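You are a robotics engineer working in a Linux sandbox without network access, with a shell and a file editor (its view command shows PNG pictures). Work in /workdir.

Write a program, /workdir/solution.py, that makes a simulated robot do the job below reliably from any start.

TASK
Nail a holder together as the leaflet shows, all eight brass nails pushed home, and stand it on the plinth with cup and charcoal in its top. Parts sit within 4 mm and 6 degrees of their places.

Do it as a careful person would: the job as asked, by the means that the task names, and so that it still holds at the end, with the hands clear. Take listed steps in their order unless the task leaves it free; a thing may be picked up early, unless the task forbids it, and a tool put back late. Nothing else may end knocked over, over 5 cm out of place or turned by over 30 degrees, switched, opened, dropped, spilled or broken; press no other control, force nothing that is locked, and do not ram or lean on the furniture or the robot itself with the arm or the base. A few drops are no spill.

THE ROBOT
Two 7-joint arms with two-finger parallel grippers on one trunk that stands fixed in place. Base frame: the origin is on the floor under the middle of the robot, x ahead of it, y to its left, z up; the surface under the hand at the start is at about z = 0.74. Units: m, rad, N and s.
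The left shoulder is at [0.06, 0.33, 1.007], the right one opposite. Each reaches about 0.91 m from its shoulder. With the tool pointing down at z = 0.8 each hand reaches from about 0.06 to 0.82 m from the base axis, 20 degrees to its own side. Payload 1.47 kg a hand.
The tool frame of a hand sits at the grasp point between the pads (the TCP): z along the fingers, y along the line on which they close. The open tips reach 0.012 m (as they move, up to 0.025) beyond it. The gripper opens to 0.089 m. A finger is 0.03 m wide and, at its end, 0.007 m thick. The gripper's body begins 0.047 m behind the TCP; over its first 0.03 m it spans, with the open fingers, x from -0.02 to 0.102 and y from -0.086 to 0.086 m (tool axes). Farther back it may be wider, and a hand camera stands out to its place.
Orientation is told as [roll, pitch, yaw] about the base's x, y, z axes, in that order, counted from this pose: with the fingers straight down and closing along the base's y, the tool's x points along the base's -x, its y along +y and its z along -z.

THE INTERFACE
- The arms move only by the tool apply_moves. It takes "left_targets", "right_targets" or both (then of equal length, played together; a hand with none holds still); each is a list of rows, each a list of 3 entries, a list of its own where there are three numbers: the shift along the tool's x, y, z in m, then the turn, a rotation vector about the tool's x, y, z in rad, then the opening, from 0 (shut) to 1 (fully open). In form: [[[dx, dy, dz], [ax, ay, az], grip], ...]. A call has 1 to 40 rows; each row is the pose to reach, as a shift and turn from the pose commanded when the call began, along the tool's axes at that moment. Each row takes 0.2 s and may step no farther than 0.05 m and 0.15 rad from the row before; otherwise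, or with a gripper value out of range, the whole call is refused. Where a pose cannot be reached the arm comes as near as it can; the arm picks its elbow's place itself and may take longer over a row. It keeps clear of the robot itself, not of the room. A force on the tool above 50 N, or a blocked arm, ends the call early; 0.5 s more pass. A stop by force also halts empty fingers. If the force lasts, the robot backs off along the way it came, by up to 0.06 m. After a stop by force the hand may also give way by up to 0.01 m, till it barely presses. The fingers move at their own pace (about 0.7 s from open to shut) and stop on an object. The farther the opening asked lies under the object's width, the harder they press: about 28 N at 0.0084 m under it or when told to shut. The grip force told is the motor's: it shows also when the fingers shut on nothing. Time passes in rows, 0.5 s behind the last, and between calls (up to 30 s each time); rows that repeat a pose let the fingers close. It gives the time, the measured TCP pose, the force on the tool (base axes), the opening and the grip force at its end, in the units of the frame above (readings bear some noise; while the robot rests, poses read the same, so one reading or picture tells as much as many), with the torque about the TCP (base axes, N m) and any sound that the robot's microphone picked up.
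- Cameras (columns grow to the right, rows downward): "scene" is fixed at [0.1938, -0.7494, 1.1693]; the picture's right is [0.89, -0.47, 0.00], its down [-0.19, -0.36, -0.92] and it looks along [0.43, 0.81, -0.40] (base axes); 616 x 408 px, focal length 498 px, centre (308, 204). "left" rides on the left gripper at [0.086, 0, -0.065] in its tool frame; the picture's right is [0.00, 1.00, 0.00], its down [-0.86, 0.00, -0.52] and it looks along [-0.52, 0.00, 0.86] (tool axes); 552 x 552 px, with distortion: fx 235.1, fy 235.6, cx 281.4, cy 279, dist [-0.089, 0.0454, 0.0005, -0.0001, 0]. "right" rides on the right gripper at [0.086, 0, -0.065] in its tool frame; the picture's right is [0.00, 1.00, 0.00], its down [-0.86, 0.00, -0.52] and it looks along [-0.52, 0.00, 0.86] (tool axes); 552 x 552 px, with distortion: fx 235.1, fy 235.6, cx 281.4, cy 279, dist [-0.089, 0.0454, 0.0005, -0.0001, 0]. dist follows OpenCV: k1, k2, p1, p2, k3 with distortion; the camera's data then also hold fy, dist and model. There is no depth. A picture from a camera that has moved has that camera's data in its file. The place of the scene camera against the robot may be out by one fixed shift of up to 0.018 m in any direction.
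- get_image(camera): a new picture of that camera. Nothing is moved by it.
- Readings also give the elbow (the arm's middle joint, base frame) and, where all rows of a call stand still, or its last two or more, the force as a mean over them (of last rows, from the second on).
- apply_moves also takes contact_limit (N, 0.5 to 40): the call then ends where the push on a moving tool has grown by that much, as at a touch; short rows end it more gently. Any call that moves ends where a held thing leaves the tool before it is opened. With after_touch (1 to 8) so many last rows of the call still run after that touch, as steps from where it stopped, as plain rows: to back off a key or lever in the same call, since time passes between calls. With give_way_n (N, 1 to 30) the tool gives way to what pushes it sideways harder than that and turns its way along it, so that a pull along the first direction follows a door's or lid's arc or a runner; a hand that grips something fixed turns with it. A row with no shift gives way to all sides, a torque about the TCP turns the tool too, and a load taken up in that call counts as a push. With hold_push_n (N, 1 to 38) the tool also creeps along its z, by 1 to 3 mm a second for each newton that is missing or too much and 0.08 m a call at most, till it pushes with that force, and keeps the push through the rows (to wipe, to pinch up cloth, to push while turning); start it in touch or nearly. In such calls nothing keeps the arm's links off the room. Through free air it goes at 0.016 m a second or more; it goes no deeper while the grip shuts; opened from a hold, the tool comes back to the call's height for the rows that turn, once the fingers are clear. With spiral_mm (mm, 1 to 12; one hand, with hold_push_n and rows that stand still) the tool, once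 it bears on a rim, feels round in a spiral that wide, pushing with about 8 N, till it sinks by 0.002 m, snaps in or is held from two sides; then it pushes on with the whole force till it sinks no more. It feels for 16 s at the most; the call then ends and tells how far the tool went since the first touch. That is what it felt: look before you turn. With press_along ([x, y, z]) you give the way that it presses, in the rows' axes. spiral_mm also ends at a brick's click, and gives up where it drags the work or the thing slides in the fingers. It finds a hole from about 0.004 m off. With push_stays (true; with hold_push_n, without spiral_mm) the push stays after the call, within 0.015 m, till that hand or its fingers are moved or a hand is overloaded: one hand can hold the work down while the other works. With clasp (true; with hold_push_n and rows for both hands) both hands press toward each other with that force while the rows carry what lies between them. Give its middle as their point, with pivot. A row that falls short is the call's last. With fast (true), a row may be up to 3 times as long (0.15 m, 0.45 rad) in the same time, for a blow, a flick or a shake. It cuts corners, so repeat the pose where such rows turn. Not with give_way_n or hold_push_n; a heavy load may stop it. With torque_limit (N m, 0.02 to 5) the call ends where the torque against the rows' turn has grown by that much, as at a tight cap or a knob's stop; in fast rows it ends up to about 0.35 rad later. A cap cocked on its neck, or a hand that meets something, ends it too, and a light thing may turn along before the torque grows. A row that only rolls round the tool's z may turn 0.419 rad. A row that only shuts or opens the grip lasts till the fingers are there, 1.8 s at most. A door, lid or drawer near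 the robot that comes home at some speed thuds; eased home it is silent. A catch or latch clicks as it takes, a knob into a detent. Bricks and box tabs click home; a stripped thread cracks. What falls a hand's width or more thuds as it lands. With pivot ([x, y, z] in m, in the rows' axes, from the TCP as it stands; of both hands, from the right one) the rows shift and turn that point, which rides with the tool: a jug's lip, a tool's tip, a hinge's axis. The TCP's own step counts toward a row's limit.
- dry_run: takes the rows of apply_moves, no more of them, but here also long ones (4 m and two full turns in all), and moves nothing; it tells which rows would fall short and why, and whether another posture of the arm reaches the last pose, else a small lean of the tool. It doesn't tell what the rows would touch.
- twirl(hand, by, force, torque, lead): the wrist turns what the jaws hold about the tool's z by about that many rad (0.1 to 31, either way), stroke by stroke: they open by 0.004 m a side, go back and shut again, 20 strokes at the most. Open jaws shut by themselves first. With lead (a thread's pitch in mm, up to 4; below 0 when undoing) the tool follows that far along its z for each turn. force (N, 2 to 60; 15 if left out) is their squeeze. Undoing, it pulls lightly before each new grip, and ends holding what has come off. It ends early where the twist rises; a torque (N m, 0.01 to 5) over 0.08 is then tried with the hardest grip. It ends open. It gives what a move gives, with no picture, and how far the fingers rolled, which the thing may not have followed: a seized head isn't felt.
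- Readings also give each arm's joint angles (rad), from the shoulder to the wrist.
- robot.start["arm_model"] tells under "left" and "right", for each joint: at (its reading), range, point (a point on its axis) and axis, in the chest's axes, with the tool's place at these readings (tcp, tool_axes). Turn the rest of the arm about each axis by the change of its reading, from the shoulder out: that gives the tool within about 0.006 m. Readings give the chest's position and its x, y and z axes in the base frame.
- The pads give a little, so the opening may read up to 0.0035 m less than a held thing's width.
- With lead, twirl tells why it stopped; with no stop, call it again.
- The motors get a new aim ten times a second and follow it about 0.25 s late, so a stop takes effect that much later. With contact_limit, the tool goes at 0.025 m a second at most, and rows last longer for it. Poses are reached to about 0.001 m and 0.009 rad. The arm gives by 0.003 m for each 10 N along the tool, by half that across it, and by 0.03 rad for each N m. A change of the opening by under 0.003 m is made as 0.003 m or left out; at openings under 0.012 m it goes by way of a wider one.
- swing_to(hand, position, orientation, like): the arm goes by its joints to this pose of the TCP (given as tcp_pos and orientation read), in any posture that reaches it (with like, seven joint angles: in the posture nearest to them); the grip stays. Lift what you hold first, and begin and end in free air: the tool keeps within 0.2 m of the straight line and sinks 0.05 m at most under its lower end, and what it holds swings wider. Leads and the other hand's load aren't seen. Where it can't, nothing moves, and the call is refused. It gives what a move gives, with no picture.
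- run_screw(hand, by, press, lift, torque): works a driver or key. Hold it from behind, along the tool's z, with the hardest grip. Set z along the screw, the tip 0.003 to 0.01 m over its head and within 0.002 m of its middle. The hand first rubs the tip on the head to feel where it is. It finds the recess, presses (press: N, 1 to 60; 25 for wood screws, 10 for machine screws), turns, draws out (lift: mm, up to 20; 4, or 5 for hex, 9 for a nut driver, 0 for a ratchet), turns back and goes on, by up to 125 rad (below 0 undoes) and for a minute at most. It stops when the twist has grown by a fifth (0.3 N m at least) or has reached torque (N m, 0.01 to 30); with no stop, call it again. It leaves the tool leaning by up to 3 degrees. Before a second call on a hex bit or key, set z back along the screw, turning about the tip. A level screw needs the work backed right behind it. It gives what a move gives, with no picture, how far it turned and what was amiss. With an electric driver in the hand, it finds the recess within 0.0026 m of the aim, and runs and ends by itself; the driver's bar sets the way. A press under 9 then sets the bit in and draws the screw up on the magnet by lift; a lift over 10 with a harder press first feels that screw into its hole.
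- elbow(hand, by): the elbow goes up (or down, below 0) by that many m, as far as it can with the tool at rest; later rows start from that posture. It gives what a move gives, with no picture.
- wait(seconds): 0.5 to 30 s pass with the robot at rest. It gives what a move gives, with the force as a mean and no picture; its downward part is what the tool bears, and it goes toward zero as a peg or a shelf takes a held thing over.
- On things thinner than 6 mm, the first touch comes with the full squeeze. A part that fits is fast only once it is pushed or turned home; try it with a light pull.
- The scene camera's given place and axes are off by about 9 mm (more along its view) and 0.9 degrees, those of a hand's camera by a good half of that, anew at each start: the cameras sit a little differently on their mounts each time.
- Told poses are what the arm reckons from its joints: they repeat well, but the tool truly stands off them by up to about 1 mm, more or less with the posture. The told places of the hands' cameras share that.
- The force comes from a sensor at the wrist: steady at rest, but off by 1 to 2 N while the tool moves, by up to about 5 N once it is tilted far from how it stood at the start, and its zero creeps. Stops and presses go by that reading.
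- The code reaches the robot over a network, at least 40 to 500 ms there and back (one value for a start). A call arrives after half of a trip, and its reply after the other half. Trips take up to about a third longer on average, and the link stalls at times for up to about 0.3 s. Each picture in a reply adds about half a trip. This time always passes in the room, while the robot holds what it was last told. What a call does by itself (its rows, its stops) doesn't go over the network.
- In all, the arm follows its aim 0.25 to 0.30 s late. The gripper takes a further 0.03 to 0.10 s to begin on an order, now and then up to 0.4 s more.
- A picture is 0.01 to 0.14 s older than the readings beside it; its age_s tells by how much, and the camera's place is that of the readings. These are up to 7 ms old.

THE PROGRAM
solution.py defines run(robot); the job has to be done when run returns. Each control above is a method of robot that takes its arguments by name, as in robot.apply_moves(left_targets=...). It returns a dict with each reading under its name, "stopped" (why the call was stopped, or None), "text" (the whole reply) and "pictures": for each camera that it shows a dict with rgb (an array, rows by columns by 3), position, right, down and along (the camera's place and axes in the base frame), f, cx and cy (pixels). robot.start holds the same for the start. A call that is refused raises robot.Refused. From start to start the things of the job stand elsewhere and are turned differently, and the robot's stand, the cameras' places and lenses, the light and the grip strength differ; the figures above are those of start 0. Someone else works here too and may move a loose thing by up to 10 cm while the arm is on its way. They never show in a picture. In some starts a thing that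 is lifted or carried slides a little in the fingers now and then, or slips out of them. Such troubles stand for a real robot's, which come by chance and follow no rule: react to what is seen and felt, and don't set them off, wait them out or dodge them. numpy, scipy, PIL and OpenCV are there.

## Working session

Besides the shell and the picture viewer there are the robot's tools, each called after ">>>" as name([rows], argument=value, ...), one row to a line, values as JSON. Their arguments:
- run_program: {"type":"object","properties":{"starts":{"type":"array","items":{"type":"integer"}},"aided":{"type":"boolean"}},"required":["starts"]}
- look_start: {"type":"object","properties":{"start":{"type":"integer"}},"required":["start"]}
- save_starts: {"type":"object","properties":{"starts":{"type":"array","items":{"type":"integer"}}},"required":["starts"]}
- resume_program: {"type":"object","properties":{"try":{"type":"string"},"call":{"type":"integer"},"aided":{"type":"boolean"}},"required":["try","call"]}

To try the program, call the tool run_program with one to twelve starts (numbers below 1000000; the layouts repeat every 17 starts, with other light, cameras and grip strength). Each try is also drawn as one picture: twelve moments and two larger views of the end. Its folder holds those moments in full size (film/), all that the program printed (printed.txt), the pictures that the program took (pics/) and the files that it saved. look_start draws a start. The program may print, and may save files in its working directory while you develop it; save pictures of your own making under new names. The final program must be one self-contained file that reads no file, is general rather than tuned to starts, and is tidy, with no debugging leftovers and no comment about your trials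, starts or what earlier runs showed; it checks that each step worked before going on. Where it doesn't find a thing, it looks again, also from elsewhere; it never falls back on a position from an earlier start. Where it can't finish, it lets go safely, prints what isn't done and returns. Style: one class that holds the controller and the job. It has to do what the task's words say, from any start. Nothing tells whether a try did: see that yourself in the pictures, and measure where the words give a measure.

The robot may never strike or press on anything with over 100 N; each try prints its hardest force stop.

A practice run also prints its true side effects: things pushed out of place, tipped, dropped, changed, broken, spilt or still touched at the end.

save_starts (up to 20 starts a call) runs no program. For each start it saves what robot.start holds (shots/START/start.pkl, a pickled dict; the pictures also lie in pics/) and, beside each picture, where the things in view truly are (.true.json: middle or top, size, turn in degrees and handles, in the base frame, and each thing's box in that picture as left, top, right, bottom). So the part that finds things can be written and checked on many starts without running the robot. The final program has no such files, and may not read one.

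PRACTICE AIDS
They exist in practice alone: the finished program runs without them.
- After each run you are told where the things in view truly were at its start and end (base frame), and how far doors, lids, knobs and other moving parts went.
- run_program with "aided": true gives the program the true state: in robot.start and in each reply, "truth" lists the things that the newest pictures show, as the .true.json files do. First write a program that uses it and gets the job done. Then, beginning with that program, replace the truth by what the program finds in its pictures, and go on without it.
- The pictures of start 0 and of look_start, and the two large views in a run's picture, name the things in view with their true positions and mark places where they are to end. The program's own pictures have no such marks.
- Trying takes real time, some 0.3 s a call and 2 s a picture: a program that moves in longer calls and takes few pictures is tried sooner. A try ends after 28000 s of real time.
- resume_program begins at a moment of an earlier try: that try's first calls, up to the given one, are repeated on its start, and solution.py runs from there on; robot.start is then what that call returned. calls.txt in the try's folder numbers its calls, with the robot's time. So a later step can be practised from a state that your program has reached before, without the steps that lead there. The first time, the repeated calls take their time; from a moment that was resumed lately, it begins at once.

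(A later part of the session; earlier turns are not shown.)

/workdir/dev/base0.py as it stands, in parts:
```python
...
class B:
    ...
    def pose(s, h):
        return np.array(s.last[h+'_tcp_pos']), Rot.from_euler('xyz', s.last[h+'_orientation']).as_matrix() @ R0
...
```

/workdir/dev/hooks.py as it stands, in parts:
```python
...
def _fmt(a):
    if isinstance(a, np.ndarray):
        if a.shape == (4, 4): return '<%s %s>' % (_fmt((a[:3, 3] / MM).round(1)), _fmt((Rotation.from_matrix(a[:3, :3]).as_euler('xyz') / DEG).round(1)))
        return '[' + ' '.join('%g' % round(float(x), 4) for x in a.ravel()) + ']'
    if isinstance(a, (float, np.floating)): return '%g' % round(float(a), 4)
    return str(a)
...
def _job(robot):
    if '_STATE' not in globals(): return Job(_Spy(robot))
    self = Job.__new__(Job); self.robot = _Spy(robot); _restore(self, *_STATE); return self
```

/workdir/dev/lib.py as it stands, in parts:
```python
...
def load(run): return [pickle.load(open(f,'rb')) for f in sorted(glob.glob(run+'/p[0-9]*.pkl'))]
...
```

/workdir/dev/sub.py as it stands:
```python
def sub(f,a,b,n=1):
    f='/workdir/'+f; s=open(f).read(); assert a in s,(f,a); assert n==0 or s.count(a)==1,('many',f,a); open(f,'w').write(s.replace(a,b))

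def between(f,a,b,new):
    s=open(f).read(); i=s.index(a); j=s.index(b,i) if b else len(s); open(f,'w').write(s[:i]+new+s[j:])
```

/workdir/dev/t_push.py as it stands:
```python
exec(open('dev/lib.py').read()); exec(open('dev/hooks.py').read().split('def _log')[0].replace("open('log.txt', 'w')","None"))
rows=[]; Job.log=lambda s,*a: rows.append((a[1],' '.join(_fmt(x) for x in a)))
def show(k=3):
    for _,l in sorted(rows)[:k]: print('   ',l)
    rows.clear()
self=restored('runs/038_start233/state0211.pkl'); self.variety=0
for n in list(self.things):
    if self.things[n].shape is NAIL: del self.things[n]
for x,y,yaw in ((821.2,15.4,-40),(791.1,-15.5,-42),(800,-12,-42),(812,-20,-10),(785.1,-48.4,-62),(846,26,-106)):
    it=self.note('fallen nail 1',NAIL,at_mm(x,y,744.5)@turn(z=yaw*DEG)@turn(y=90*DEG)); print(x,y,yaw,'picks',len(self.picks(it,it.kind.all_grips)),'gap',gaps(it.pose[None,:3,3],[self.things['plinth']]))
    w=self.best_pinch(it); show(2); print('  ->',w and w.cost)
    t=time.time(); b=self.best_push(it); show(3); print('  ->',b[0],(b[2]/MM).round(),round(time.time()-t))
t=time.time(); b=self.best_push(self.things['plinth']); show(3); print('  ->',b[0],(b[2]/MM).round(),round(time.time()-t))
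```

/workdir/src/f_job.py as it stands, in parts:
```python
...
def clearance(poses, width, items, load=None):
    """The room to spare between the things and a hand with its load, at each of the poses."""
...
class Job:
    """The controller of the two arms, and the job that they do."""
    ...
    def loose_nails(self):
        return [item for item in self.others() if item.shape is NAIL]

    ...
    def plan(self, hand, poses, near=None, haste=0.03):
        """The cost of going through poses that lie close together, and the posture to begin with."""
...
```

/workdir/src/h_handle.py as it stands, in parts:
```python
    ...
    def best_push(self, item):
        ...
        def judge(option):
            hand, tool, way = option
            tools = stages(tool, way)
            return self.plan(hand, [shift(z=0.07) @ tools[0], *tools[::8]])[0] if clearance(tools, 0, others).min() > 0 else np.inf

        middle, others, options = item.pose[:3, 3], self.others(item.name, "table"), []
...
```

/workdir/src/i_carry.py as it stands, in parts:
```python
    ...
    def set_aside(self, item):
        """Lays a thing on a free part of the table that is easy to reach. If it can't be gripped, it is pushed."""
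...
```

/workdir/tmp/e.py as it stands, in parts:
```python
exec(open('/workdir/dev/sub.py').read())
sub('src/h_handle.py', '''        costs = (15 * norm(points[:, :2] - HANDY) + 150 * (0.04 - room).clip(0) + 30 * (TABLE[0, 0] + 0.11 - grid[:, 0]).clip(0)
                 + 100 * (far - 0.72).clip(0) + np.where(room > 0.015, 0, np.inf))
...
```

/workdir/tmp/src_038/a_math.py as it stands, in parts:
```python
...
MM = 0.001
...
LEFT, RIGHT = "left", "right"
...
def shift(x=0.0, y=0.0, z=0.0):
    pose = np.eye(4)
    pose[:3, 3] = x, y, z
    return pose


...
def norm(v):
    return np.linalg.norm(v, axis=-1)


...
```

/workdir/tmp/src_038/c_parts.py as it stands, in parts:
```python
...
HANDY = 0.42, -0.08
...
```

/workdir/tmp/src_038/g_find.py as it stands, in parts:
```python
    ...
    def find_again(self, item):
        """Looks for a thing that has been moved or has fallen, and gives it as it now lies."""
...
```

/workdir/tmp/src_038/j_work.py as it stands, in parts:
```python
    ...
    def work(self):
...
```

```bash
cd /workdir && export OMP_NUM_THREADS=1 OPENBLAS_NUM_THREADS=1; for f in $(grep -l "push? " runs/0[23]*/log.txt); do echo -n "$(dirname $f | cut -c6-): "; grep "push? " $f | awk '{k=$1; if(!(k in m)){o[++n]=k; m[k]=1e9}; if($4<m[k])m[k]=$4} END{for(i=1;i<=n&&i<14;i++)printf "%.0f ",m[o[i]]; print ""}'; done; sed -i 's/^for x,y,yaw in (.*/for x,y,yaw in ():/' dev/t_push.py; sed -i "s/^t=time.time(); b=self.best_push(self.things\['plinth'\])/self.note('fallen nail 1',NAIL,at_mm(785.1,-48.4,744.5)@turn(z=-62*DEG)@turn(y=90*DEG))\nimport cProfile,pstats; pr=cProfile.Profile(); pr.enable()\n&/" dev/t_push.py; echo "pr.disable(); pstats.Stats(pr).sort_stats('cumtime').print_stats(12)" >> dev/t_push.py; timeout 500 python3 -u dev/t_push.py 2>&1 | cut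 -c1-150; grep -n "def gap_to" -A10 src/*.py; grep -n "def hand_probes" -B22 -A16 src/*.py | cut -d- -f3- | cut -c1-160
```

```text
024_start18: 15 8 11 
028_start36: 19 20 10 24 17 
028_start39: 13 16 6 6 6 8 
028_start40: 21 
035_start138: 19 
035_start148: 10 
035_start152: 14 33 32 
036_start211: 32 29 29 30 29 
038_start216: 10 
038_start228: 9 10 10 10 
038_start233: 13 10 15 15 15 15 15 15 15 15 16 16 16 
038_start250: 12 11 10 19 19 19 18 21 20 18 19 19 19 
    push? 5.8021 <[70.8 -45.4 26.5] [20.4 -5.2 -58.8]> [-35.738 20.2937 0] -0.0011
    push? 7.9638 <[57.8 -56.6 27.8] [-8.6 -14.7 52.5]> [-31.8992 31.2774 0] 0.0001
    push? 8.938 <[74.5 -23.9 27.9] [-22 15.2 131.8]> [-42.6407 -1.1137 0] 0.021
  -> right [-36.  20.   0.] 79
         19458279 function calls (19458168 primitive calls) in 78.579 seconds

   Ordered by: cumulative time
   List reduced from 546 to 12 due to restriction <12>

   ncalls  tottime  percall  cumtime  percall filename:lineno(function)
        1    0.000    0.000   78.613   78.613 <string>:1824(best_push)
    11480    1.169    0.000   77.139    0.007 <string>:1838(fault)
      322    0.001    0.000   76.645    0.238 {built-in method builtins.next}
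    34445   15.269    0.000   67.121    0.002 <string>:1162(gaps)
    11482    0.142    0.000   54.441    0.005 <string>:1172(clearance)
   189285   14.965    0.000   25.041    0.000 <string>:262(gap_to)
  2158666   22.936    0.000   22.936    0.000 {method 'reduce' of 'numpy.ufunc' objects}


src/b_shape.py:87:def gap_to(points, solids):
src/b_shape.py-88-    """A lower bound of each point's distance from the solids."""
src/b_shape.py-89-    columns, out = np.vstack([points.reshape(-1, 3).T, np.ones(points.size // 3)]), np.full(points.size // 3, np.inf)
src/b_shape.py-90-    for planes in solids:
src/b_shape.py-91-        out = np.minimum(out, (planes @ columns).max(0))
src/b_shape.py-92-    return out.reshape(points.shape[:-1])
src/b_shape.py-93-
src/b_shape.py-94-
src/b_shape.py-95-def core_of(shape):
src/b_shape.py-96-    """Points inside a shape, but not deep in a hollow."""
src/b_shape.py-97-    points = 0.7 * shape.corners + 0.3 * shape.corners.mean(0)
        parts.append(box((-16 - m, 16 + m), (side * (half - m), side * (half + 7 + m)), (tip - 55, tip + m)))
        parts.append(box((-9 - m, 9 + m), (side * half, side * (half + 14 + m)), (tip - 55, tip - 11 + m)))
        parts.append(convex([(x, side * y, z) for x in (-17 - m, 17 + m) for y, z in (
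            (half - m, tip - 42 + m), (half + 19 + m, tip - 42 + m), (half * 0.8 + 52 + m, tip - 64 - half / 3 + m),
            (half * 0.8 + 52 + m, -85), (10, -85))]))
    return union(*parts)


@functools.lru_cache(None)
def whole_hand(width_mm):
    """A hand with its camera, its cable and the wrist."""
    return union(hand_shape(width_mm * MM), box((-62, -30), (-20, 20), (-123, -77)), box((30, 116), (-22, 22), (-122, -57)),
                 convex([(55 * np.cos(a), 55 * np.sin(a), z) for a in np.arange(8) * np.pi / 4 for z in (-150, -330)]))


def filled(corners):
    """Points all over a convex body."""
    pairs = np.array(list(itertools.combinations(corners, 2)))
    return np.vstack([corners] + [pairs[:, 0] * part + pairs[:, 1] * (1 - part) for part in (0.25, 0.5, 0.75)])


@functools.lru_cache(None)
src/b_shape.py:135:def hand_probes(width_mm):
    """Points that stand for the hand in its tool frame, and the room that each needs."""
    half, tip = width_mm / 2, tip_reach(width_mm * MM) / MM
    bodies = [(1, [(x, 50 * b, z) for x, z in ((-18, -47), (28, -47), (-25, -77), (28, -77)) for b in (-1, 0, 1)]),
              (3, [(x * a, y * b, z) for x, y, z in ((27, 49, -95), (37, 42, -150)) for a in (-1, 1) for b in (-1, 1)]),
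              (1, list(itertools.product((-53, -35), (-16, 16), (-118, -84))))]
    for side in (-1, 1):
        bodies += [(0, [(a * x, side * y, z) for a in (-1, 1) for y in (half, half + 7) for x, z in ((13, tip), (15.5, tip - 4))]),
                   (0.5, list(itertools.product((-15.5, 15.5), (side * half, side * (half + 7)), (tip - 42, tip - 8)))),
                   (0.5, list(itertools.product((-9, 9), [side * (half + 14)], (tip - 42, tip - 10)))),
                   (1.5, [(a * x, side * y, z) for a in (-1, 1) for x, y, z in (
                       (16, half + 2, tip - 42), (16, half + 18, tip - 42),
                       (9, half * 0.75 + 54, tip - 63 - half / 2.5))])]
    groups = [(room, filled(np.array(corners, float))) for room, corners in bodies]
    groups += [(23, [(89, 0, -84)]), (14, [(70, 0, -100), (52, 0, -112)]), (54, [(0, 0, z) for z in (-170, -210, -250)])]
    return (np.vstack([points for _, points in groups]) * MM,
            np.concatenate([np.full(len(points), room) for room, points in groups]) * MM)
```

```bash
cd /workdir && python3 - <<'EOF'
exec(open('/workdir/dev/sub.py').read())
f='src/h_handle.py'
sub(f,'''            return self.plan(hand, [shift(z=0.07) @ tools[0], *tools[::8]])[0] if clearance(tools, 0, others).min() > 0 else np.inf
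''','''            astray = norm((middle + way)[:2] - HANDY) > max(norm(middle[:2] - HANDY), 0.42)
            if astray or clearance(tools, 0, others).min() < 0:
                return np.inf
            return self.plan(hand, [shift(z=0.07) @ tools[0], *tools[::8]])[0]
''')
EOF
cat > dev/x_corner.py <<'EOF'
TRIES=4
def _corner(self):
    for _ in range(5):
        n=self.load[LEFT] or self.load[RIGHT] or max(self.loose_nails(),key=lambda n:n.pose[0,3])
        if not self.load[LEFT] and not self.load[RIGHT]:
            print('at',_fmt((n.pose[:3,3]/MM).round()),_fmt(n.pose[:3,2].round(1)))
            if n.pose[0,3]<0.7: return
        self.find_again(self.set_aside(n))
Job.steps=lambda self:[('find',self.survey),('corner',_corner,self)]
def run(robot):
    self=_job(robot)
    try: self.work()
    except Exception: print(_tb.format_exc()[-700:])
    print('real',round(_time.time()-_T0),'cpu',round(_time.process_time()))
EOF
python3 dev/build.py dev/x_corner.py
```

```text
built 2420
unused: []
unknown attrs: []
```

>>> run_program(starts=[233,250,29,46,63,80], aided=true)

```text
start 233: the program ran to its end; ended at 232 s after 103 calls; force stops 0; side effects: none; picture: runs/039_start233/film.png
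truly, at the start (base frame, m): small plinth middle [0.742, -0.065, 0.76], turned 16.0 degrees; drilled side panel middle [0.61, 0.378, 0.78], turned -105.0 degrees; drilled side panel middle [0.564, 0.391, 0.78], turned -105.0 degrees; drilled keyhole panel middle [0.744, 0.429, 0.764], turned -172.0 degrees; drilled keyhole panel middle [0.727, 0.553, 0.764], turned -172.0 degrees; tin cup middle [0.9, -0.221, 0.76], turned 8.0 degrees; charcoal tablet middle [0.757, -0.245, 0.748], turned -87.0 degrees; brass dome nail middle [0.549, -0.018, 0.744], turned 116.0 degrees; nail block middle [0.612, -0.12, 0.746], turned -90.0 degrees; slotted block middle [0.587, 0.384, 0.754], turned -105.0 degrees
truly, at the end (base frame, m): small plinth middle [0.742, -0.065, 0.76], turned 16.0 degrees; drilled side panel middle [0.61, 0.378, 0.78], turned -105.0 degrees; drilled side panel middle [0.564, 0.391, 0.78], turned -105.0 degrees; drilled keyhole panel middle [0.744, 0.429, 0.764], turned -172.0 degrees; drilled keyhole panel middle [0.727, 0.553, 0.764], turned -172.0 degrees; tin cup middle [0.9, -0.221, 0.76], turned 8.0 degrees; charcoal tablet middle [0.757, -0.245, 0.748], turned -87.0 degrees; brass dome nail middle [0.617, 0.206, 0.744], turned 39.0 degrees; brass dome nail middle [0.549, -0.018, 0.744], turned 116.0 degrees; brass dome nail middle [0.6, 0.051, 0.744], turned 69.0 degrees; brass dome nail middle [0.644, -0.006, 0.744], turned 154.0 degrees; brass dome nail middle [0.583, 0.135, 0.744], turned 27.0 degrees; brass dome nail middle [0.558, 0.198, 0.743], turned 157.0 degrees; brass dome nail middle [0.643, -0.239, 0.744], turned 26.0 degrees; brass dome nail middle [0.56, 0.082, 0.744], turned 174.0 degrees; slotted block middle [0.587, 0.384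, 0.754], turned -105.0 degrees
at [820 16 745] [0.8 -0.6 -0]
at [807 -29 744] [1 0.1 -0]
at [651 -10 745] [-0.9 0.4 0]
The holder is nailed together and stands on the plinth with cup and charcoal.
real 727 cpu 213

start 250: the program ran to its end; ended at 247 s after 106 calls; force stops 0; side effects: none; picture: runs/039_start250/film.png
truly, at the start (base frame, m): small plinth middle [0.742, -0.065, 0.76], turned 16.0 degrees; drilled side panel middle [0.61, 0.378, 0.78], turned -105.0 degrees; drilled side panel middle [0.564, 0.391, 0.78], turned -105.0 degrees; drilled keyhole panel middle [0.744, 0.429, 0.764], turned -172.0 degrees; drilled keyhole panel middle [0.727, 0.553, 0.764], turned -172.0 degrees; tin cup middle [0.9, -0.221, 0.76], turned 8.0 degrees; charcoal tablet middle [0.757, -0.245, 0.748], turned -87.0 degrees; slotted block middle [0.587, 0.384, 0.754], turned -105.0 degrees; nail block middle [0.612, -0.12, 0.746], turned -90.0 degrees
truly, at the end (base frame, m): small plinth middle [0.742, -0.065, 0.76], turned 16.0 degrees; drilled side panel middle [0.61, 0.378, 0.78], turned -105.0 degrees; drilled side panel middle [0.564, 0.391, 0.78], turned -105.0 degrees; drilled keyhole panel middle [0.744, 0.429, 0.764], turned -172.0 degrees; drilled keyhole panel middle [0.727, 0.553, 0.764], turned -172.0 degrees; tin cup middle [0.9, -0.221, 0.76], turned 8.0 degrees; charcoal tablet middle [0.757, -0.245, 0.748], turned -87.0 degrees; brass dome nail middle [0.617, 0.206, 0.744], turned 39.0 degrees; brass dome nail middle [0.549, -0.018, 0.744], turned 116.0 degrees; brass dome nail middle [0.6, 0.051, 0.744], turned 69.0 degrees; brass dome nail middle [0.644, -0.006, 0.744], turned 154.0 degrees; brass dome nail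 middle [0.583, 0.135, 0.744], turned 27.0 degrees; brass dome nail middle [0.56, 0.033, 0.744], turned 42.0 degrees; brass dome nail middle [0.643, -0.239, 0.744], turned 26.0 degrees; brass dome nail middle [0.56, 0.082, 0.744], turned 174.0 degrees; slotted block middle [0.587, 0.384, 0.754], turned -105.0 degrees
at [820 16 745] [0.8 -0.6 -0]
at [803 -10 745] [1 -0.1 0]
at [651 -10 745] [-0.9 0.4 0]
The holder is nailed together and stands on the plinth with cup and charcoal.
real 739 cpu 207

start 29: the program ran to its end; ended at 366 s after 146 calls; force stops 0; side effects: none; picture: runs/039_start29/film.png
truly, at the start (base frame, m): small plinth middle [0.742, -0.065, 0.76], turned 16.0 degrees; drilled side panel middle [0.61, 0.378, 0.78], turned -105.0 degrees; drilled side panel middle [0.564, 0.391, 0.78], turned -105.0 degrees; drilled keyhole panel middle [0.744, 0.429, 0.764], turned -172.0 degrees; drilled keyhole panel middle [0.727, 0.553, 0.764], turned -172.0 degrees; tin cup middle [0.9, -0.221, 0.76], turned 8.0 degrees; charcoal tablet middle [0.757, -0.245, 0.748], turned -87.0 degrees; brass dome nail middle [0.549, -0.018, 0.744], turned 116.0 degrees; nail block middle [0.612, -0.12, 0.746], turned -90.0 degrees; slotted block middle [0.587, 0.384, 0.754], turned -105.0 degrees
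truly, at the end (base frame, m): small plinth middle [0.738, -0.067, 0.76], turned 17.0 degrees; drilled side panel middle [0.61, 0.378, 0.78], turned -105.0 degrees; drilled side panel middle [0.564, 0.391, 0.78], turned -105.0 degrees; drilled keyhole panel middle [0.744, 0.429, 0.764], turned -172.0 degrees; drilled keyhole panel middle [0.727, 0.553, 0.764], turned -172.0 degrees; tin cup middle [0.9, -0.221, 0.76], turned 8.0 degrees; charcoal tablet middle [0.757, -0.245, 0.748], turned -87.0 degrees; brass dome nail middle [0.617, 0.206, 0.744], turned 39.0 degrees; brass dome nail middle [0.549, -0.018, 0.744], turned 116.0 degrees; brass dome nail middle [0.6, 0.051, 0.744], turned 69.0 degrees; brass dome nail middle [0.644, -0.006, 0.744], turned 154.0 degrees; brass dome nail middle [0.583, 0.135, 0.744], turned 27.0 degrees; brass dome nail middle [0.553, 0.186, 0.75], turned -156.0 degrees; brass dome nail middle [0.643, -0.239, 0.744], turned 26.0 degrees; brass dome nail middle [0.56, 0.082, 0.744], turned 174.0 degrees; slotted block middle [0.587, 0.384, 0.754], turned -105.0 degrees
at [820 16 745] [0.8 -0.6 -0]
at [819 17 745] [0.8 -0.6 0]
at [793 -8 742] [-0 -0.1 1]
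at [651 -9 745] [-0.9 0.4 0]
The holder is nailed together and stands on the plinth with cup and charcoal.
real 898 cpu 293

start 46: the program ran to its end; ended at 260 s after 112 calls; force stops 0; side effects: none; picture: runs/039_start46/film.png
truly, at the start (base frame, m): small plinth middle [0.742, -0.065, 0.76], turned 16.0 degrees; drilled side panel middle [0.61, 0.378, 0.78], turned -105.0 degrees; drilled side panel middle [0.564, 0.391, 0.78], turned -105.0 degrees; drilled keyhole panel middle [0.744, 0.429, 0.764], turned -172.0 degrees; drilled keyhole panel middle [0.727, 0.553, 0.764], turned -172.0 degrees; tin cup middle [0.9, -0.221, 0.76], turned 8.0 degrees; charcoal tablet middle [0.757, -0.245, 0.748], turned -87.0 degrees; brass dome nail middle [0.549, -0.018, 0.744], turned 116.0 degrees; brass dome nail middle [0.644, -0.006, 0.744], turned 154.0 degrees; brass dome nail middle [0.643, -0.239, 0.744], turned 26.0 degrees; nail block middle [0.612, -0.12, 0.746], turned -90.0 degrees; slotted block middle [0.587, 0.384, 0.754], turned -105.0 degrees
truly, at the end (base frame, m): small plinth middle [0.743, -0.068, 0.76], turned 11.0 degrees; drilled side panel middle [0.61, 0.378, 0.78], turned -105.0 degrees; drilled side panel middle [0.564, 0.391, 0.78], turned -105.0 degrees; drilled keyhole panel middle [0.744, 0.429, 0.764], turned -172.0 degrees; drilled keyhole panel middle [0.727, 0.553, 0.764], turned -172.0 degrees; tin cup middle [0.9, -0.221, 0.76], turned 8.0 degrees; charcoal tablet middle [0.757, -0.245, 0.748], turned -87.0 degrees; brass dome nail middle [0.617, 0.206, 0.744], turned 39.0 degrees; brass dome nail middle [0.549, -0.018, 0.744], turned 116.0 degrees; brass dome nail middle [0.6, 0.051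, 0.744], turned 69.0 degrees; brass dome nail middle [0.644, -0.006, 0.744], turned 154.0 degrees; brass dome nail middle [0.583, 0.135, 0.744], turned 27.0 degrees; brass dome nail middle [0.564, 0.192, 0.743], turned 103.0 degrees; brass dome nail middle [0.643, -0.239, 0.744], turned 26.0 degrees; brass dome nail middle [0.56, 0.082, 0.744], turned 174.0 degrees; slotted block middle [0.587, 0.384, 0.754], turned -105.0 degrees
at [820 17 745] [0.8 -0.6 -0]
at [788 -3 745] [0.7 -0.7 -0]
at [651 -9 745] [-0.9 0.4 0]
The holder is nailed together and stands on the plinth with cup and charcoal.
real 751 cpu 208

start 63: the program ran to its end; ended at 255 s after 104 calls; force stops 0; side effects: none; picture: runs/039_start63/film.png
truly, at the start (base frame, m): small plinth middle [0.742, -0.065, 0.76], turned 16.0 degrees; drilled side panel middle [0.61, 0.378, 0.78], turned -105.0 degrees; drilled side panel middle [0.564, 0.391, 0.78], turned -105.0 degrees; drilled keyhole panel middle [0.744, 0.429, 0.764], turned -172.0 degrees; drilled keyhole panel middle [0.727, 0.553, 0.764], turned -172.0 degrees; tin cup middle [0.9, -0.221, 0.76], turned 8.0 degrees; charcoal tablet middle [0.757, -0.245, 0.748], turned -87.0 degrees; brass dome nail middle [0.549, -0.018, 0.744], turned 116.0 degrees; brass dome nail middle [0.643, -0.239, 0.744], turned 26.0 degrees; brass dome nail middle [0.56, 0.082, 0.744], turned 174.0 degrees; nail block middle [0.612, -0.12, 0.746], turned -90.0 degrees; slotted block middle [0.587, 0.384, 0.754], turned -105.0 degrees; panel rest middle [0.736, 0.489, 0.75], turned -82.0 degrees
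truly, at the end (base frame, m): small plinth middle [0.742, -0.065, 0.76], turned 16.0 degrees; drilled side panel middle [0.61, 0.378, 0.78], turned -105.0 degrees; drilled side panel middle [0.564, 0.391, 0.78], turned -105.0 degrees; drilled keyhole panel middle [0.744, 0.429, 0.764], turned -172.0 degrees; drilled keyhole panel middle [0.727, 0.553, 0.764], turned -172.0 degrees; tin cup middle [0.9, -0.221, 0.76], turned 8.0 degrees; charcoal tablet middle [0.757, -0.245, 0.748], turned -87.0 degrees; brass dome nail middle [0.617, 0.206, 0.744], turned 39.0 degrees; brass dome nail middle [0.6, 0.051, 0.744], turned 69.0 degrees; brass dome nail middle [0.644, -0.006, 0.744], turned 154.0 degrees; brass dome nail middle [0.583, 0.135, 0.744], turned 27.0 degrees; brass dome nail middle [0.546, 0.18, 0.743], turned 102.0 degrees; brass dome nail middle [0.643, -0.239, 0.744], turned 26.0 degrees; brass dome nail middle [0.56, 0.082, 0.744], turned 174.0 degrees; slotted block middle [0.587, 0.384, 0.754], turned -105.0 degrees; nail block middle [0.612, -0.12, 0.746], turned -90.0 degrees
at [820 16 745] [0.8 -0.6 -0]
at [806 7 745] [-0.5 -0.9 -0]
at [651 -10 745] [-0.9 0.4 0]
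The holder is nailed together and stands on the plinth with cup and charcoal.
real 750 cpu 207

start 80: the program ran to its end; ended at 279 s after 104 calls; force stops 0; side effects: none; picture: runs/039_start80/film.png
truly, at the start (base frame, m): small plinth middle [0.742, -0.065, 0.76], turned 16.0 degrees; drilled side panel middle [0.61, 0.378, 0.78], turned -105.0 degrees; drilled side panel middle [0.564, 0.391, 0.78], turned -105.0 degrees; drilled keyhole panel middle [0.744, 0.429, 0.764], turned -172.0 degrees; drilled keyhole panel middle [0.727, 0.553, 0.764], turned -172.0 degrees; tin cup middle [0.9, -0.221, 0.76], turned 8.0 degrees; charcoal tablet middle [0.757, -0.245, 0.748], turned -87.0 degrees; slotted block middle [0.587, 0.384, 0.754], turned -105.0 degrees
truly, at the end (base frame, m): small plinth middle [0.742, -0.065, 0.76], turned 16.0 degrees; drilled side panel middle [0.61, 0.378, 0.78], turned -105.0 degrees; drilled side panel middle [0.564, 0.391, 0.78], turned -105.0 degrees; drilled keyhole panel middle [0.744, 0.429, 0.764], turned -172.0 degrees; drilled keyhole panel middle [0.727, 0.553, 0.764], turned -172.0 degrees; tin cup middle [0.9, -0.221, 0.76], turned 8.0 degrees; charcoal tablet middle [0.757, -0.245, 0.748], turned -87.0 degrees; brass dome nail middle [0.617, 0.206, 0.744], turned 39.0 degrees; brass dome nail middle [0.6, 0.051, 0.744], turned 69.0 degrees; brass dome nail middle [0.644, -0.006, 0.744], turned 154.0 degrees; brass dome nail middle [0.583, 0.135, 0.744], turned 27.0 degrees; brass dome nail middle [0.556, 0.198, 0.744], turned 166.0 degrees; brass dome nail middle [0.643, -0.239, 0.744], turned 26.0 degrees; brass dome nail middle [0.56, 0.082, 0.744], turned 174.0 degrees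; slotted block middle [0.587, 0.384, 0.754], turned -105.0 degrees; nail block middle [0.612, -0.12, 0.746], turned -90.0 degrees
at [821 16 745] [0.8 -0.6 -0]
at [810 -17 745] [0.9 0.5 -0]
at [652 -9 745] [-0.9 0.4 0]
The holder is nailed together and stands on the plinth with cup and charcoal.
real 756 cpu 209
```

```bash
cd /workdir && sed 's/    try: self.work()/    try: self.done=1; self.recover(); self.work()/' dev/x_corner.py > dev/x_notch.py && python3 dev/build.py runs/038_start233/state0293.pkl dev/x_notch.py; dev/L 039_start46 60 80 170 | grep -v "pinch?\|push?" | head -30;  dev/L 039_start29 26 36 170 | grep -v "pinch?\|push?" | head -12
```

```text
built 2421
unused: []
unknown attrs: []
#60 128s move r <[763.5 -19.2 824.7] [-9.3 22.3 -179.9]> e [0.5 -0.2 0] F [-1.4 -0.6 -0.1] w 88.8 0.1
#61 128s pic 21 r look<looks_at
#62 130s move r <[762.5 -18.8 869] [-9.3 22.2 -179.9]> e [-0.5 0.2 -0.7] F [-1.3 -0.7 -0.5] w 88.8 0
#63 132s swing r <[419.1 -170.5 959.9] [-0.1 0.1 -180]> e [-0.9 -0.5 -0.1] F [0 -0.1 -0.1] w 88.8 0.1 q [0.4 -0.2 0 2.3 0 1.1 0.4]
#64 135s swing l <[736.4 23 870.3] [9.6 7.2 -147.5]> e [-0.5 -1 -0.9] F [-0.4 1 -0.4] w 88.8 0 q [0.4 0.9 0 1 -0 1 1]
#65 137s move l <[736.7 24.2 816.2] [9.7 7.2 -147.5]> e [-0.2 0.2 0] F [-0.2 0.2 -0.1] w 88.8 0
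#66 137s pic 22 l look<looks_at
#66 137s fallen nail 0.1807 [789.528 -4.1286 744.5] 0.9303 <[787.8 -3.3 744.5] [43.8 90 0]>
#66 137s aside fallen nail 9 right 9.2724 108
#67 168s move l <[736.4 24.1 870.5] [9.6 7.1 -147.5]> e [-0.5 0.1 -0.7] F [-0.2 0.6 -0.7] w 88.8 0.1
#68 171s swing l <[420 170.7 960.1] [0.3 0.2 -134.9]> e [0 0.7 0.1] F [-0.1 -0.1 -0.4] w 88.8 0.1 q [0.4 -0.2 0 2.3 0 1.1 1.2]
#69 173s swing r <[624.3 -80.3 901.4] [-13.2 10.8 -143.3]> e [0.3 -0.3 -0.4] F [-1.2 0.3 0] w 88.8 0 q [0.2 0.5 0.2 1.6 0.2 0.9 -0.5]
#70 175s swing r <[787.3 -8 807.5] [-0.4 40.2 -110.7]> e [0.3 -0.4 -0.4] F [-2.9 0.4 -0.1] w 88.8 0.1 q [0.1 1.2 0.4 0.9 0.4 0.7 -1.2]
#71 175s pic 23 r take<set_aside
#71 175s refit fallen nail 9 0.9301 <[788.3 -3.4 744.6] [45.2 90 5.3]> by [0.5155 -0.1202 0.1134] [0.0014 -0.0241 3.8433]
#72 177s move r <[786.7 -7.6 807.4] [0.3 40.1 -110.3]> e [-0.3 0 -0.5] F [-2.8 0.7 -0.4] w 43.2 0.1
#73 180s move r <[786.8 -7.7 767.9] [0.2 40.1 -110.3]> e [-0.2 -0.1 3.5] F [-3 0.4 0.5] w 43.2 0.1 stopped in row 9 (right hand): CONTACT
#74 182s move r <[787.3 -7.3 769.4] [0.2 40.3 -110.3]> e [0.3 0.3 1.5] F [-3.2 1.4 2.7] w 4.3 23.1
#75 184s move r <[786.6 -7.4 807.9] [0.2 40.1 -110.3]> e [-0.4 0.2 0] F [-3.1 0.7 -0.3] w 4.3 22.2
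#76 188s swing l <[400.4 449.6 990.1] [0 0.1 -90]> e [0.4 -0.4 0.1] F [-0.2 0.6 -0.5] w 88.8 0 q [-0.3 -0.4 -0.1 2.4 -0 1.2 1.3]
#77 189s move r <[783.3 -16.6 819.1] [0.2 40.2 -110.3]> e [-0.4 0.1 -0.2] F [-3.3 0.8 -0.3] w 4.3 22.7
#78 191s swing r <[751.5 -14 831.9] [-2.1 44.4 -107.3]> e [-0.3 0.3 0.5] F [-3.1 1.3 0.2] w 4.3 22.9 q [-0 1 0.6 1.2 0.4 0.6 -1.4]
#79 192s swing r <[642.4 147.4 895] [0.8 39.3 -80.1]> e [-0.2 0.1 -0.5] F [-2.7 1.2 -0.6] w 4.3 23.4 q [0.3 1 0.4 1 0.4 0.9 -1.4]
#80 194s swing r <[556.4 186.7 842.1] [0.2 39.9 -65.3]> e [0.9 -0.6 0.9] F [-1.9 1.7 -0.1] w 4.3 23.2 q [0.4 1 0.4 1.2 0.4 1 -1.6]
#26 76s swing r <[678.3 0.2 910.5] [3.7 12.8 -73.3]> e [-0.2 0.3 -0.7] F [-0.9 0.9 -0.9] w 88.8 0 q [0.3 0.8 0.2 1 0.1 1.2 -1.4]
#27 79s swing r <[775.6 -42 845.1] [27.6 34.5 -93.8]> e [-0.2 0.3 -0.1] F [0.3 0.3 -0.2] w 88.8 0.1 q [0 0.9 0.4 1.5 0.2 0.2 -1.3]
#28 80s move r <[776.3 -42.5 830.7] [27.6 34.5 -93.8]> e [0.5 -0.2 0.5] F [-0.1 0.3 0.2] w 88.8 0
#29 80s pic 13 r push<set_aside
#29 80s refit nail 7 0.9508 <[819.3 15.9 744.8] [66.5 90 28.2]> by [-0.3066 -0.3435 0.3307] [0.0201 -0.0366 -1.2871]
#30 83s move r <[776.1 -42.4 831.2] [27.6 34.5 -93.8]> e [0.6 0.2 0.6] F [0.1 0.2 -0.2] w 0 16.9
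#31 88s move r <[816.1 -4 767.8] [27.6 34.5 -93.8]> e [-1.6 -1 2.5] F [-0.5 0.4 0.9] w 0 17.1 stopped in row 12 (right hand): CONTACT
#32 90s move r <[816 -4.1 768.7] [27.6 34.5 -93.8]> e [-0.1 -0.1 -0.1] F [-0.1 0.4 0.2] w 0 16.1
#33 94s move r <[785.8 -16.2 770] [27.5 34.5 -93.8]> e [0.3 0 1.2] F [0.9 0.3 2.2] w 0 16.7
#34 99s move r <[738.8 -60.6 838.2] [27.6 34.5 -93.8]> e [0.4 -0 -0.2] F [-0.2 0.2 -0.3] w 0 16.8
#35 101s swing r <[419.5 -169.5 960.2] [0.2 0.2 -89.9]> e [-0.5 0.5 0.2] F [-0.2 0.4 0] w 0 16.7 q [0.4 -0.2 0.1 2.3 0 1.1 -1.2]
#36 105s swing l <[806.5 59.7 898.2] [-19.8 30.6 124.5]> e [0.6 0.7 -0.7] F [0.4 -0.1 -0.2] w 88.8 0 q [0.3 0.8 0 1.3 -0 0.4 -0.5]
```

>>> resume_program(try="038_start233", call=293, aided=true)

```text
start 233: the program ran to its end; ended at 872 s after 118 calls; force stops 0; side effects: none; picture: runs/040_start233/film.png
truly, at the start (base frame, m): small plinth middle [0.742, -0.065, 0.76], turned 16.0 degrees; drilled side panel middle [0.61, 0.378, 0.78], turned -105.0 degrees; drilled side panel middle [0.564, 0.391, 0.78], turned -105.0 degrees; drilled keyhole panel middle [0.744, 0.429, 0.764], turned -172.0 degrees; drilled keyhole panel middle [0.727, 0.553, 0.764], turned -172.0 degrees; tin cup middle [0.9, -0.221, 0.76], turned 8.0 degrees; charcoal tablet middle [0.757, -0.245, 0.748], turned -87.0 degrees; brass dome nail middle [0.549, -0.018, 0.744], turned 116.0 degrees; nail block middle [0.612, -0.12, 0.746], turned -90.0 degrees; slotted block middle [0.587, 0.384, 0.754], turned -105.0 degrees
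truly, at the end (base frame, m): small plinth middle [0.712, -0.047, 0.76], turned 15.0 degrees; drilled side panel middle [0.733, 0.208, 0.802], turned 175.0 degrees; drilled keyhole panel middle [0.744, 0.429, 0.764], turned -172.0 degrees; drilled keyhole panel middle [0.733, 0.245, 0.834], turned 180.0 degrees; tin cup middle [0.9, -0.221, 0.76], turned 8.0 degrees; charcoal tablet middle [0.757, -0.245, 0.748], turned -87.0 degrees; brass dome nail middle [0.617, 0.206, 0.744], turned 39.0 degrees; brass dome nail middle [0.6, 0.051, 0.744], turned 69.0 degrees; brass dome nail middle [0.583, 0.135, 0.744], turned 27.0 degrees; brass dome nail middle [0.571, -0.008, 0.743], turned 164.0 degrees; brass dome nail middle [0.643, -0.239, 0.744], turned 26.0 degrees; brass dome nail middle [0.56, 0.082, 0.744], turned 174.0 degrees; nail block middle [0.612, -0.12, 0.746], turned -90.0 degrees; leaflet middle [0.946, 0.14, 0.873], turned -90.0 degrees; slotted block middle [0.586, 0.385, 0.754], turned -106.0 degrees
at [785 -48 745] [0.5 -0.9 -0]
at [785 -48 745] [0.5 -0.9 -0]
at [634 -243 745] [0.9 0.4 0]
The holder is nailed together and stands on the plinth with cup and charcoal.
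Traceback (most recent call last):
  File "solution.py", line 2419, in run
    try: self.done=1; self.recover(); self.work()
                                      ~~~~~~~~~^^
  File "solution.py", line 2343, in work
    with contextlib.suppress(*self.mishaps):
                              ^^^^^^^^^^^^
AttributeError: 'Job' object has no attribute 'mishaps'

real 826 cpu 184
```

```bash
cd /workdir && sed -i 's/_restore(self, \*_STATE); return self/_restore(self, *_STATE); self.mishaps = Trouble, robot.Refused, ValueError, LookupError; return self/' dev/hooks.py; grep -n "stopped" runs/038_start228/log.txt | grep -v "CONTACT\|changed by as much" | cut -c1-260 | head; dev/G 038_start228 345 470 150 | grep -v "push?" | head -50
```

```text
213:#136 283s   . move l <[430.4 59.7 863.2] [-0.1 -3.4 0.1]> e [-1 -1 0.4] F [0.6 0.2 -0.4] w 0 19.6 stops so far: 1, the hardest at 50 N stopped in row 4 (left hand): the force on the tool passed its limit at 50 N (the readings are from after the stop); the 
537:#352 730s   . swing l <[460.5 180 890.7] [-0.4 6.4 -176.3]> e [8.9 12.8 -7.9] F [0.1 -1.4 -0.7] w 67.8 0 q [0.3 -0.1 0.1 2.4 -0.1 0.7 0.5] stops so far: 1, the hardest at 50 N stopped (left hand): the held thing left the tool; the commanded pose is now the
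840:#551 1290s   . move r <[421.2 -399.8 795.7] [-0.2 -0 148]> e [-0.1 -0.3 -10] F [-0.1 0.2 0.2] w 0 19 stops so far: 1, the hardest at 50 N stopped in row 3 (right hand): the held thing left the tool; the commanded pose is now the measured one
#346 715s refit keyhole panel 2 0.89 <[531.1 297 763.7] [0 -0 0.9]> by[-0.33 -0.23 -0.60] [-0.00 0.00 0.00]
#353 732s TROUBLE the keyhole panel 2 slipped out of the left hand 
#365 750s found keyhole panel 2 0.87 <[471.5 197.1 751.8] [171.2 0.3 3.1]> [0 0.47 0.24 0.24 0.17 0.02 0.17 0.09 0 0 0 0 0.01 0.15 0.19 0.19 0.16 0.13
#369 786s refit keyhole panel 2 0.75 <[471.6 196.7 751.5] [171.1 0.4 3.1]> by[0.14 -0.37 -0.30] [-0.09 0.09 -0.00]
#385 820s found keyhole panel 2 0.84 <[435.3 194.2 752.5] [171 0.7 4]> [0.34 0.47 0.31 0.26 0.26 0.28 0.01 0.13 0.33 0.14 0.85 0.85 0.85 0.85 0.85 0.2
#389 858s refit keyhole panel 2 0.78 <[434.5 194 751.6] [171 0.7 4]> by[-0.83 -0.22 -0.83] [0.01 0.00 0.04]
#392 864s TROUBLE the right hand met something 
#405 886s found keyhole panel 2 0.91 <[435.4 194.4 752.3] [171 0.7 4.1]> [0.91 0.49 0.3 0.33 0.25 0.32 0.27 0.09 0.87 0.87 0.87 0.87 0.87 0.87 0.87 0.
#408 920s refit keyhole panel 2 0.84 <[435.3 193.9 752.2] [171 0.7 4.1]> by[-0.10 -0.49 -0.17] [0.02 -0.06 -0.01]
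#411 926s TROUBLE the left hand met something 
#423 943s found keyhole panel 2 0.89 <[435.9 194.3 752.6] [171 0.7 3.9]> [0.89 0.48 0.39 0.37 0.27 0.25 0.3 0.09 0.86 0.86 0.86 0.86 0.86 0.86 0.86 0.
#426 976s refit keyhole panel 2 0.91 <[435.8 194.2 752.2] [171 0.7 3.9]> by[-0.16 -0.13 -0.33] [-0.00 -0.00 -0.08]
#429 984s TROUBLE the left hand met something 
#441 1005s found keyhole panel 2 0.88 <[436.6 193.6 752.3] [171 0.7 3.9]> [0.88 0.45 0.35 0.3 0.3 0.26 0.02 0.09 0.85 0.84 0.84 0.84 0.84 0.84 0.84 0.
#441 1005s fetch keyhole panel 2 right 13.1 g344 left 0.1 g1
#446 1031s refit keyhole panel 2 0.91 <[436.6 193.7 752.2] [171 0.7 3.9]> by[-0.00 0.01 -0.14] [-0.00 0.00 -0.02]
#451 1045s refit keyhole panel 2 0.87 <[436.2 188.2 827.6] [170.4 19.4 -0.9]> by[8.21 -2.09 16.14] [0.39 19.16 1.62]
#452 1056s TROUBLE the right arm finds no free way 
#457 1071s refit keyhole panel 2 0.86 <[390.7 -329.9 905.1] [-178.2 42.3 -132.6]> by[0.47 3.70 0.81] [-2.06 0.49 -2.73]
#457 1071s fetch keyhole panel 2 right 0.0 g394 left 0.1 g0
#458 1071s refit keyhole panel 2 0.88 <[390.1 -331 904.7] [-178.3 41.8 -132.2]> by[-1.21 0.36 0.34] [0.00 -0.49 -0.44]
#464 1100s refit keyhole panel 2 0.86 <[486.9 -197.7 880.5] [23.7 40.5 113.2]> by[0.79 0.07 -0.22] [-0.34 0.40 0.37]
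```

```bash
cd /workdir && dev/L 038_start228 126 140 200 | cut -c1-200 | sed 's/stops so far: 1, the hardest at 50 N//'
```

```text
#126 264s move l <[431.9 61 859.6] [0.5 -3.7 0.2]> e [-0.1 0.3 0.3] F [0.2 0.1 0.4] w 15.7 0.1
#127 265s move l <[430.8 60.8 883.6] [0.5 -3.7 0.1]> e [0.3 0.1 0.4] F [0.5 0 -0.5] w 15.7 0
#128 266s move l <[430.1 60.7 882.1] [-0.2 -3.5 0.2]> e [-0.1 -0 0] F [0.3 -0.2 -0.5] w 15.7 0.1
#129 268s move l <[430.2 60.9 882.1] [-0.2 -3.5 0.2]> e [0 0.2 0] F [0.5 -0.1 -0.4] w 0 18.7
#130 274s move l <[431 60.6 864.5] [-0.2 -3.5 0.2]> e [-0.6 -0.1 5.4] F [0.6 0.2 0.2] w 0 19.6 stopped in row 26 (left hand): CONTACT
#130 274s    press 5.392 [0.2632 0.0864 0.0161] 0.593 [-0.1365 -0.2995]
#131 275s move l <[431.4 60.2 864.4] [-0.3 -3.6 0.2]> e [-0.3 -0.6 2.9] F [-1.7 0.9 5.4] w 0 18.6
#131 275s    press 5.2672 [-0.1291 0.4863 -0.0084] 5.9252 [1.8355 -0.9949]
#132 277s move l <[431.8 60.2 863.2] [-0.4 -3.6 0.1]> e [0 -1.1 4.7] F [-3.5 0.9 8.7] w 0 18
#132 277s    press 4.0449 [-0.4539 0.4852 -0.0284] 9.3297 [3.4261 -0.9919]
#133 278s move l <[431.8 60.1 863] [-0.5 -3.7 0.1]> e [0.3 -1.6 7.5] F [-5.1 1.4 13.7] w 0 17.8
#133 278s    press 3.8452 [-0.4417 0.585 -0.0277] 14.4191 [4.713 -1.4875]
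#134 280s move l <[431.8 59.9 862.9] [-0.3 -3.7 0.1]> e [0.6 -2.4 10.4] F [-6.7 2.5 17.5] w 0 18.2
#134 280s    press 3.7452 [-0.4355 0.7849 -0.0275] 18.3113 [6.0736 -2.5841]
#135 281s move l <[431.8 59.8 862.8] [-0.4 -3.8 0]> e [0.8 -3.3 13.3] F [-8 2.7 22.6] w 0 18.4
#135 281s    press 3.6453 [-0.4294 0.8849 -0.0272] 23.4818 [7.0555 -2.7796]
#136 283s move l <[430.4 59.7 863.2] [-0.1 -3.4 0.1]> e [-1 -1 0.4] F [0.6 0.2 -0.4] w 0 19.6  stopped in row 4 (left hand): the force on the tool passed its limit 
#136 283s pressed to 4.1306 [0.6 0.2 -0.4] True
#137 284s move l <[429 59.9 890] [-0.1 -3.5 0.1]> e [-0.7 -0.8 0.9] F [0.3 0 -0.5] w 0 19.9 
#137 284s === STATE 137 after push nail 1 home in keyhole panel 1
#137 284s === STEP push nail 2 home in keyhole panel 1
#137 284s fetch nail 5 right 0.0 g15 left 0.1 g0
#138 291s move r <[511.2 -269.8 936.6] [-20.8 -43.2 104.6]> e [0.1 -0.1 0.5] F [-0.2 0.3 0.4] w 89 0.1 
#139 294s swing r <[513.1 -258.7 805.1] [0 -0.1 -128.2]> e [-0 0.4 -0.4] F [-0.1 0.2 0.4] w 89 0.1 q [0.2 0.2 -0.1 2.3 0 0.6 -0.8] 
#140 294s pic 27 r take<fetch
#140 294s refit nail 5 0.9588 <[498.5 -276.9 744.6] [84.4 90 135.7]> by [-0.5968 -0.1327 0.1414] [0 0 -0.1574]
```

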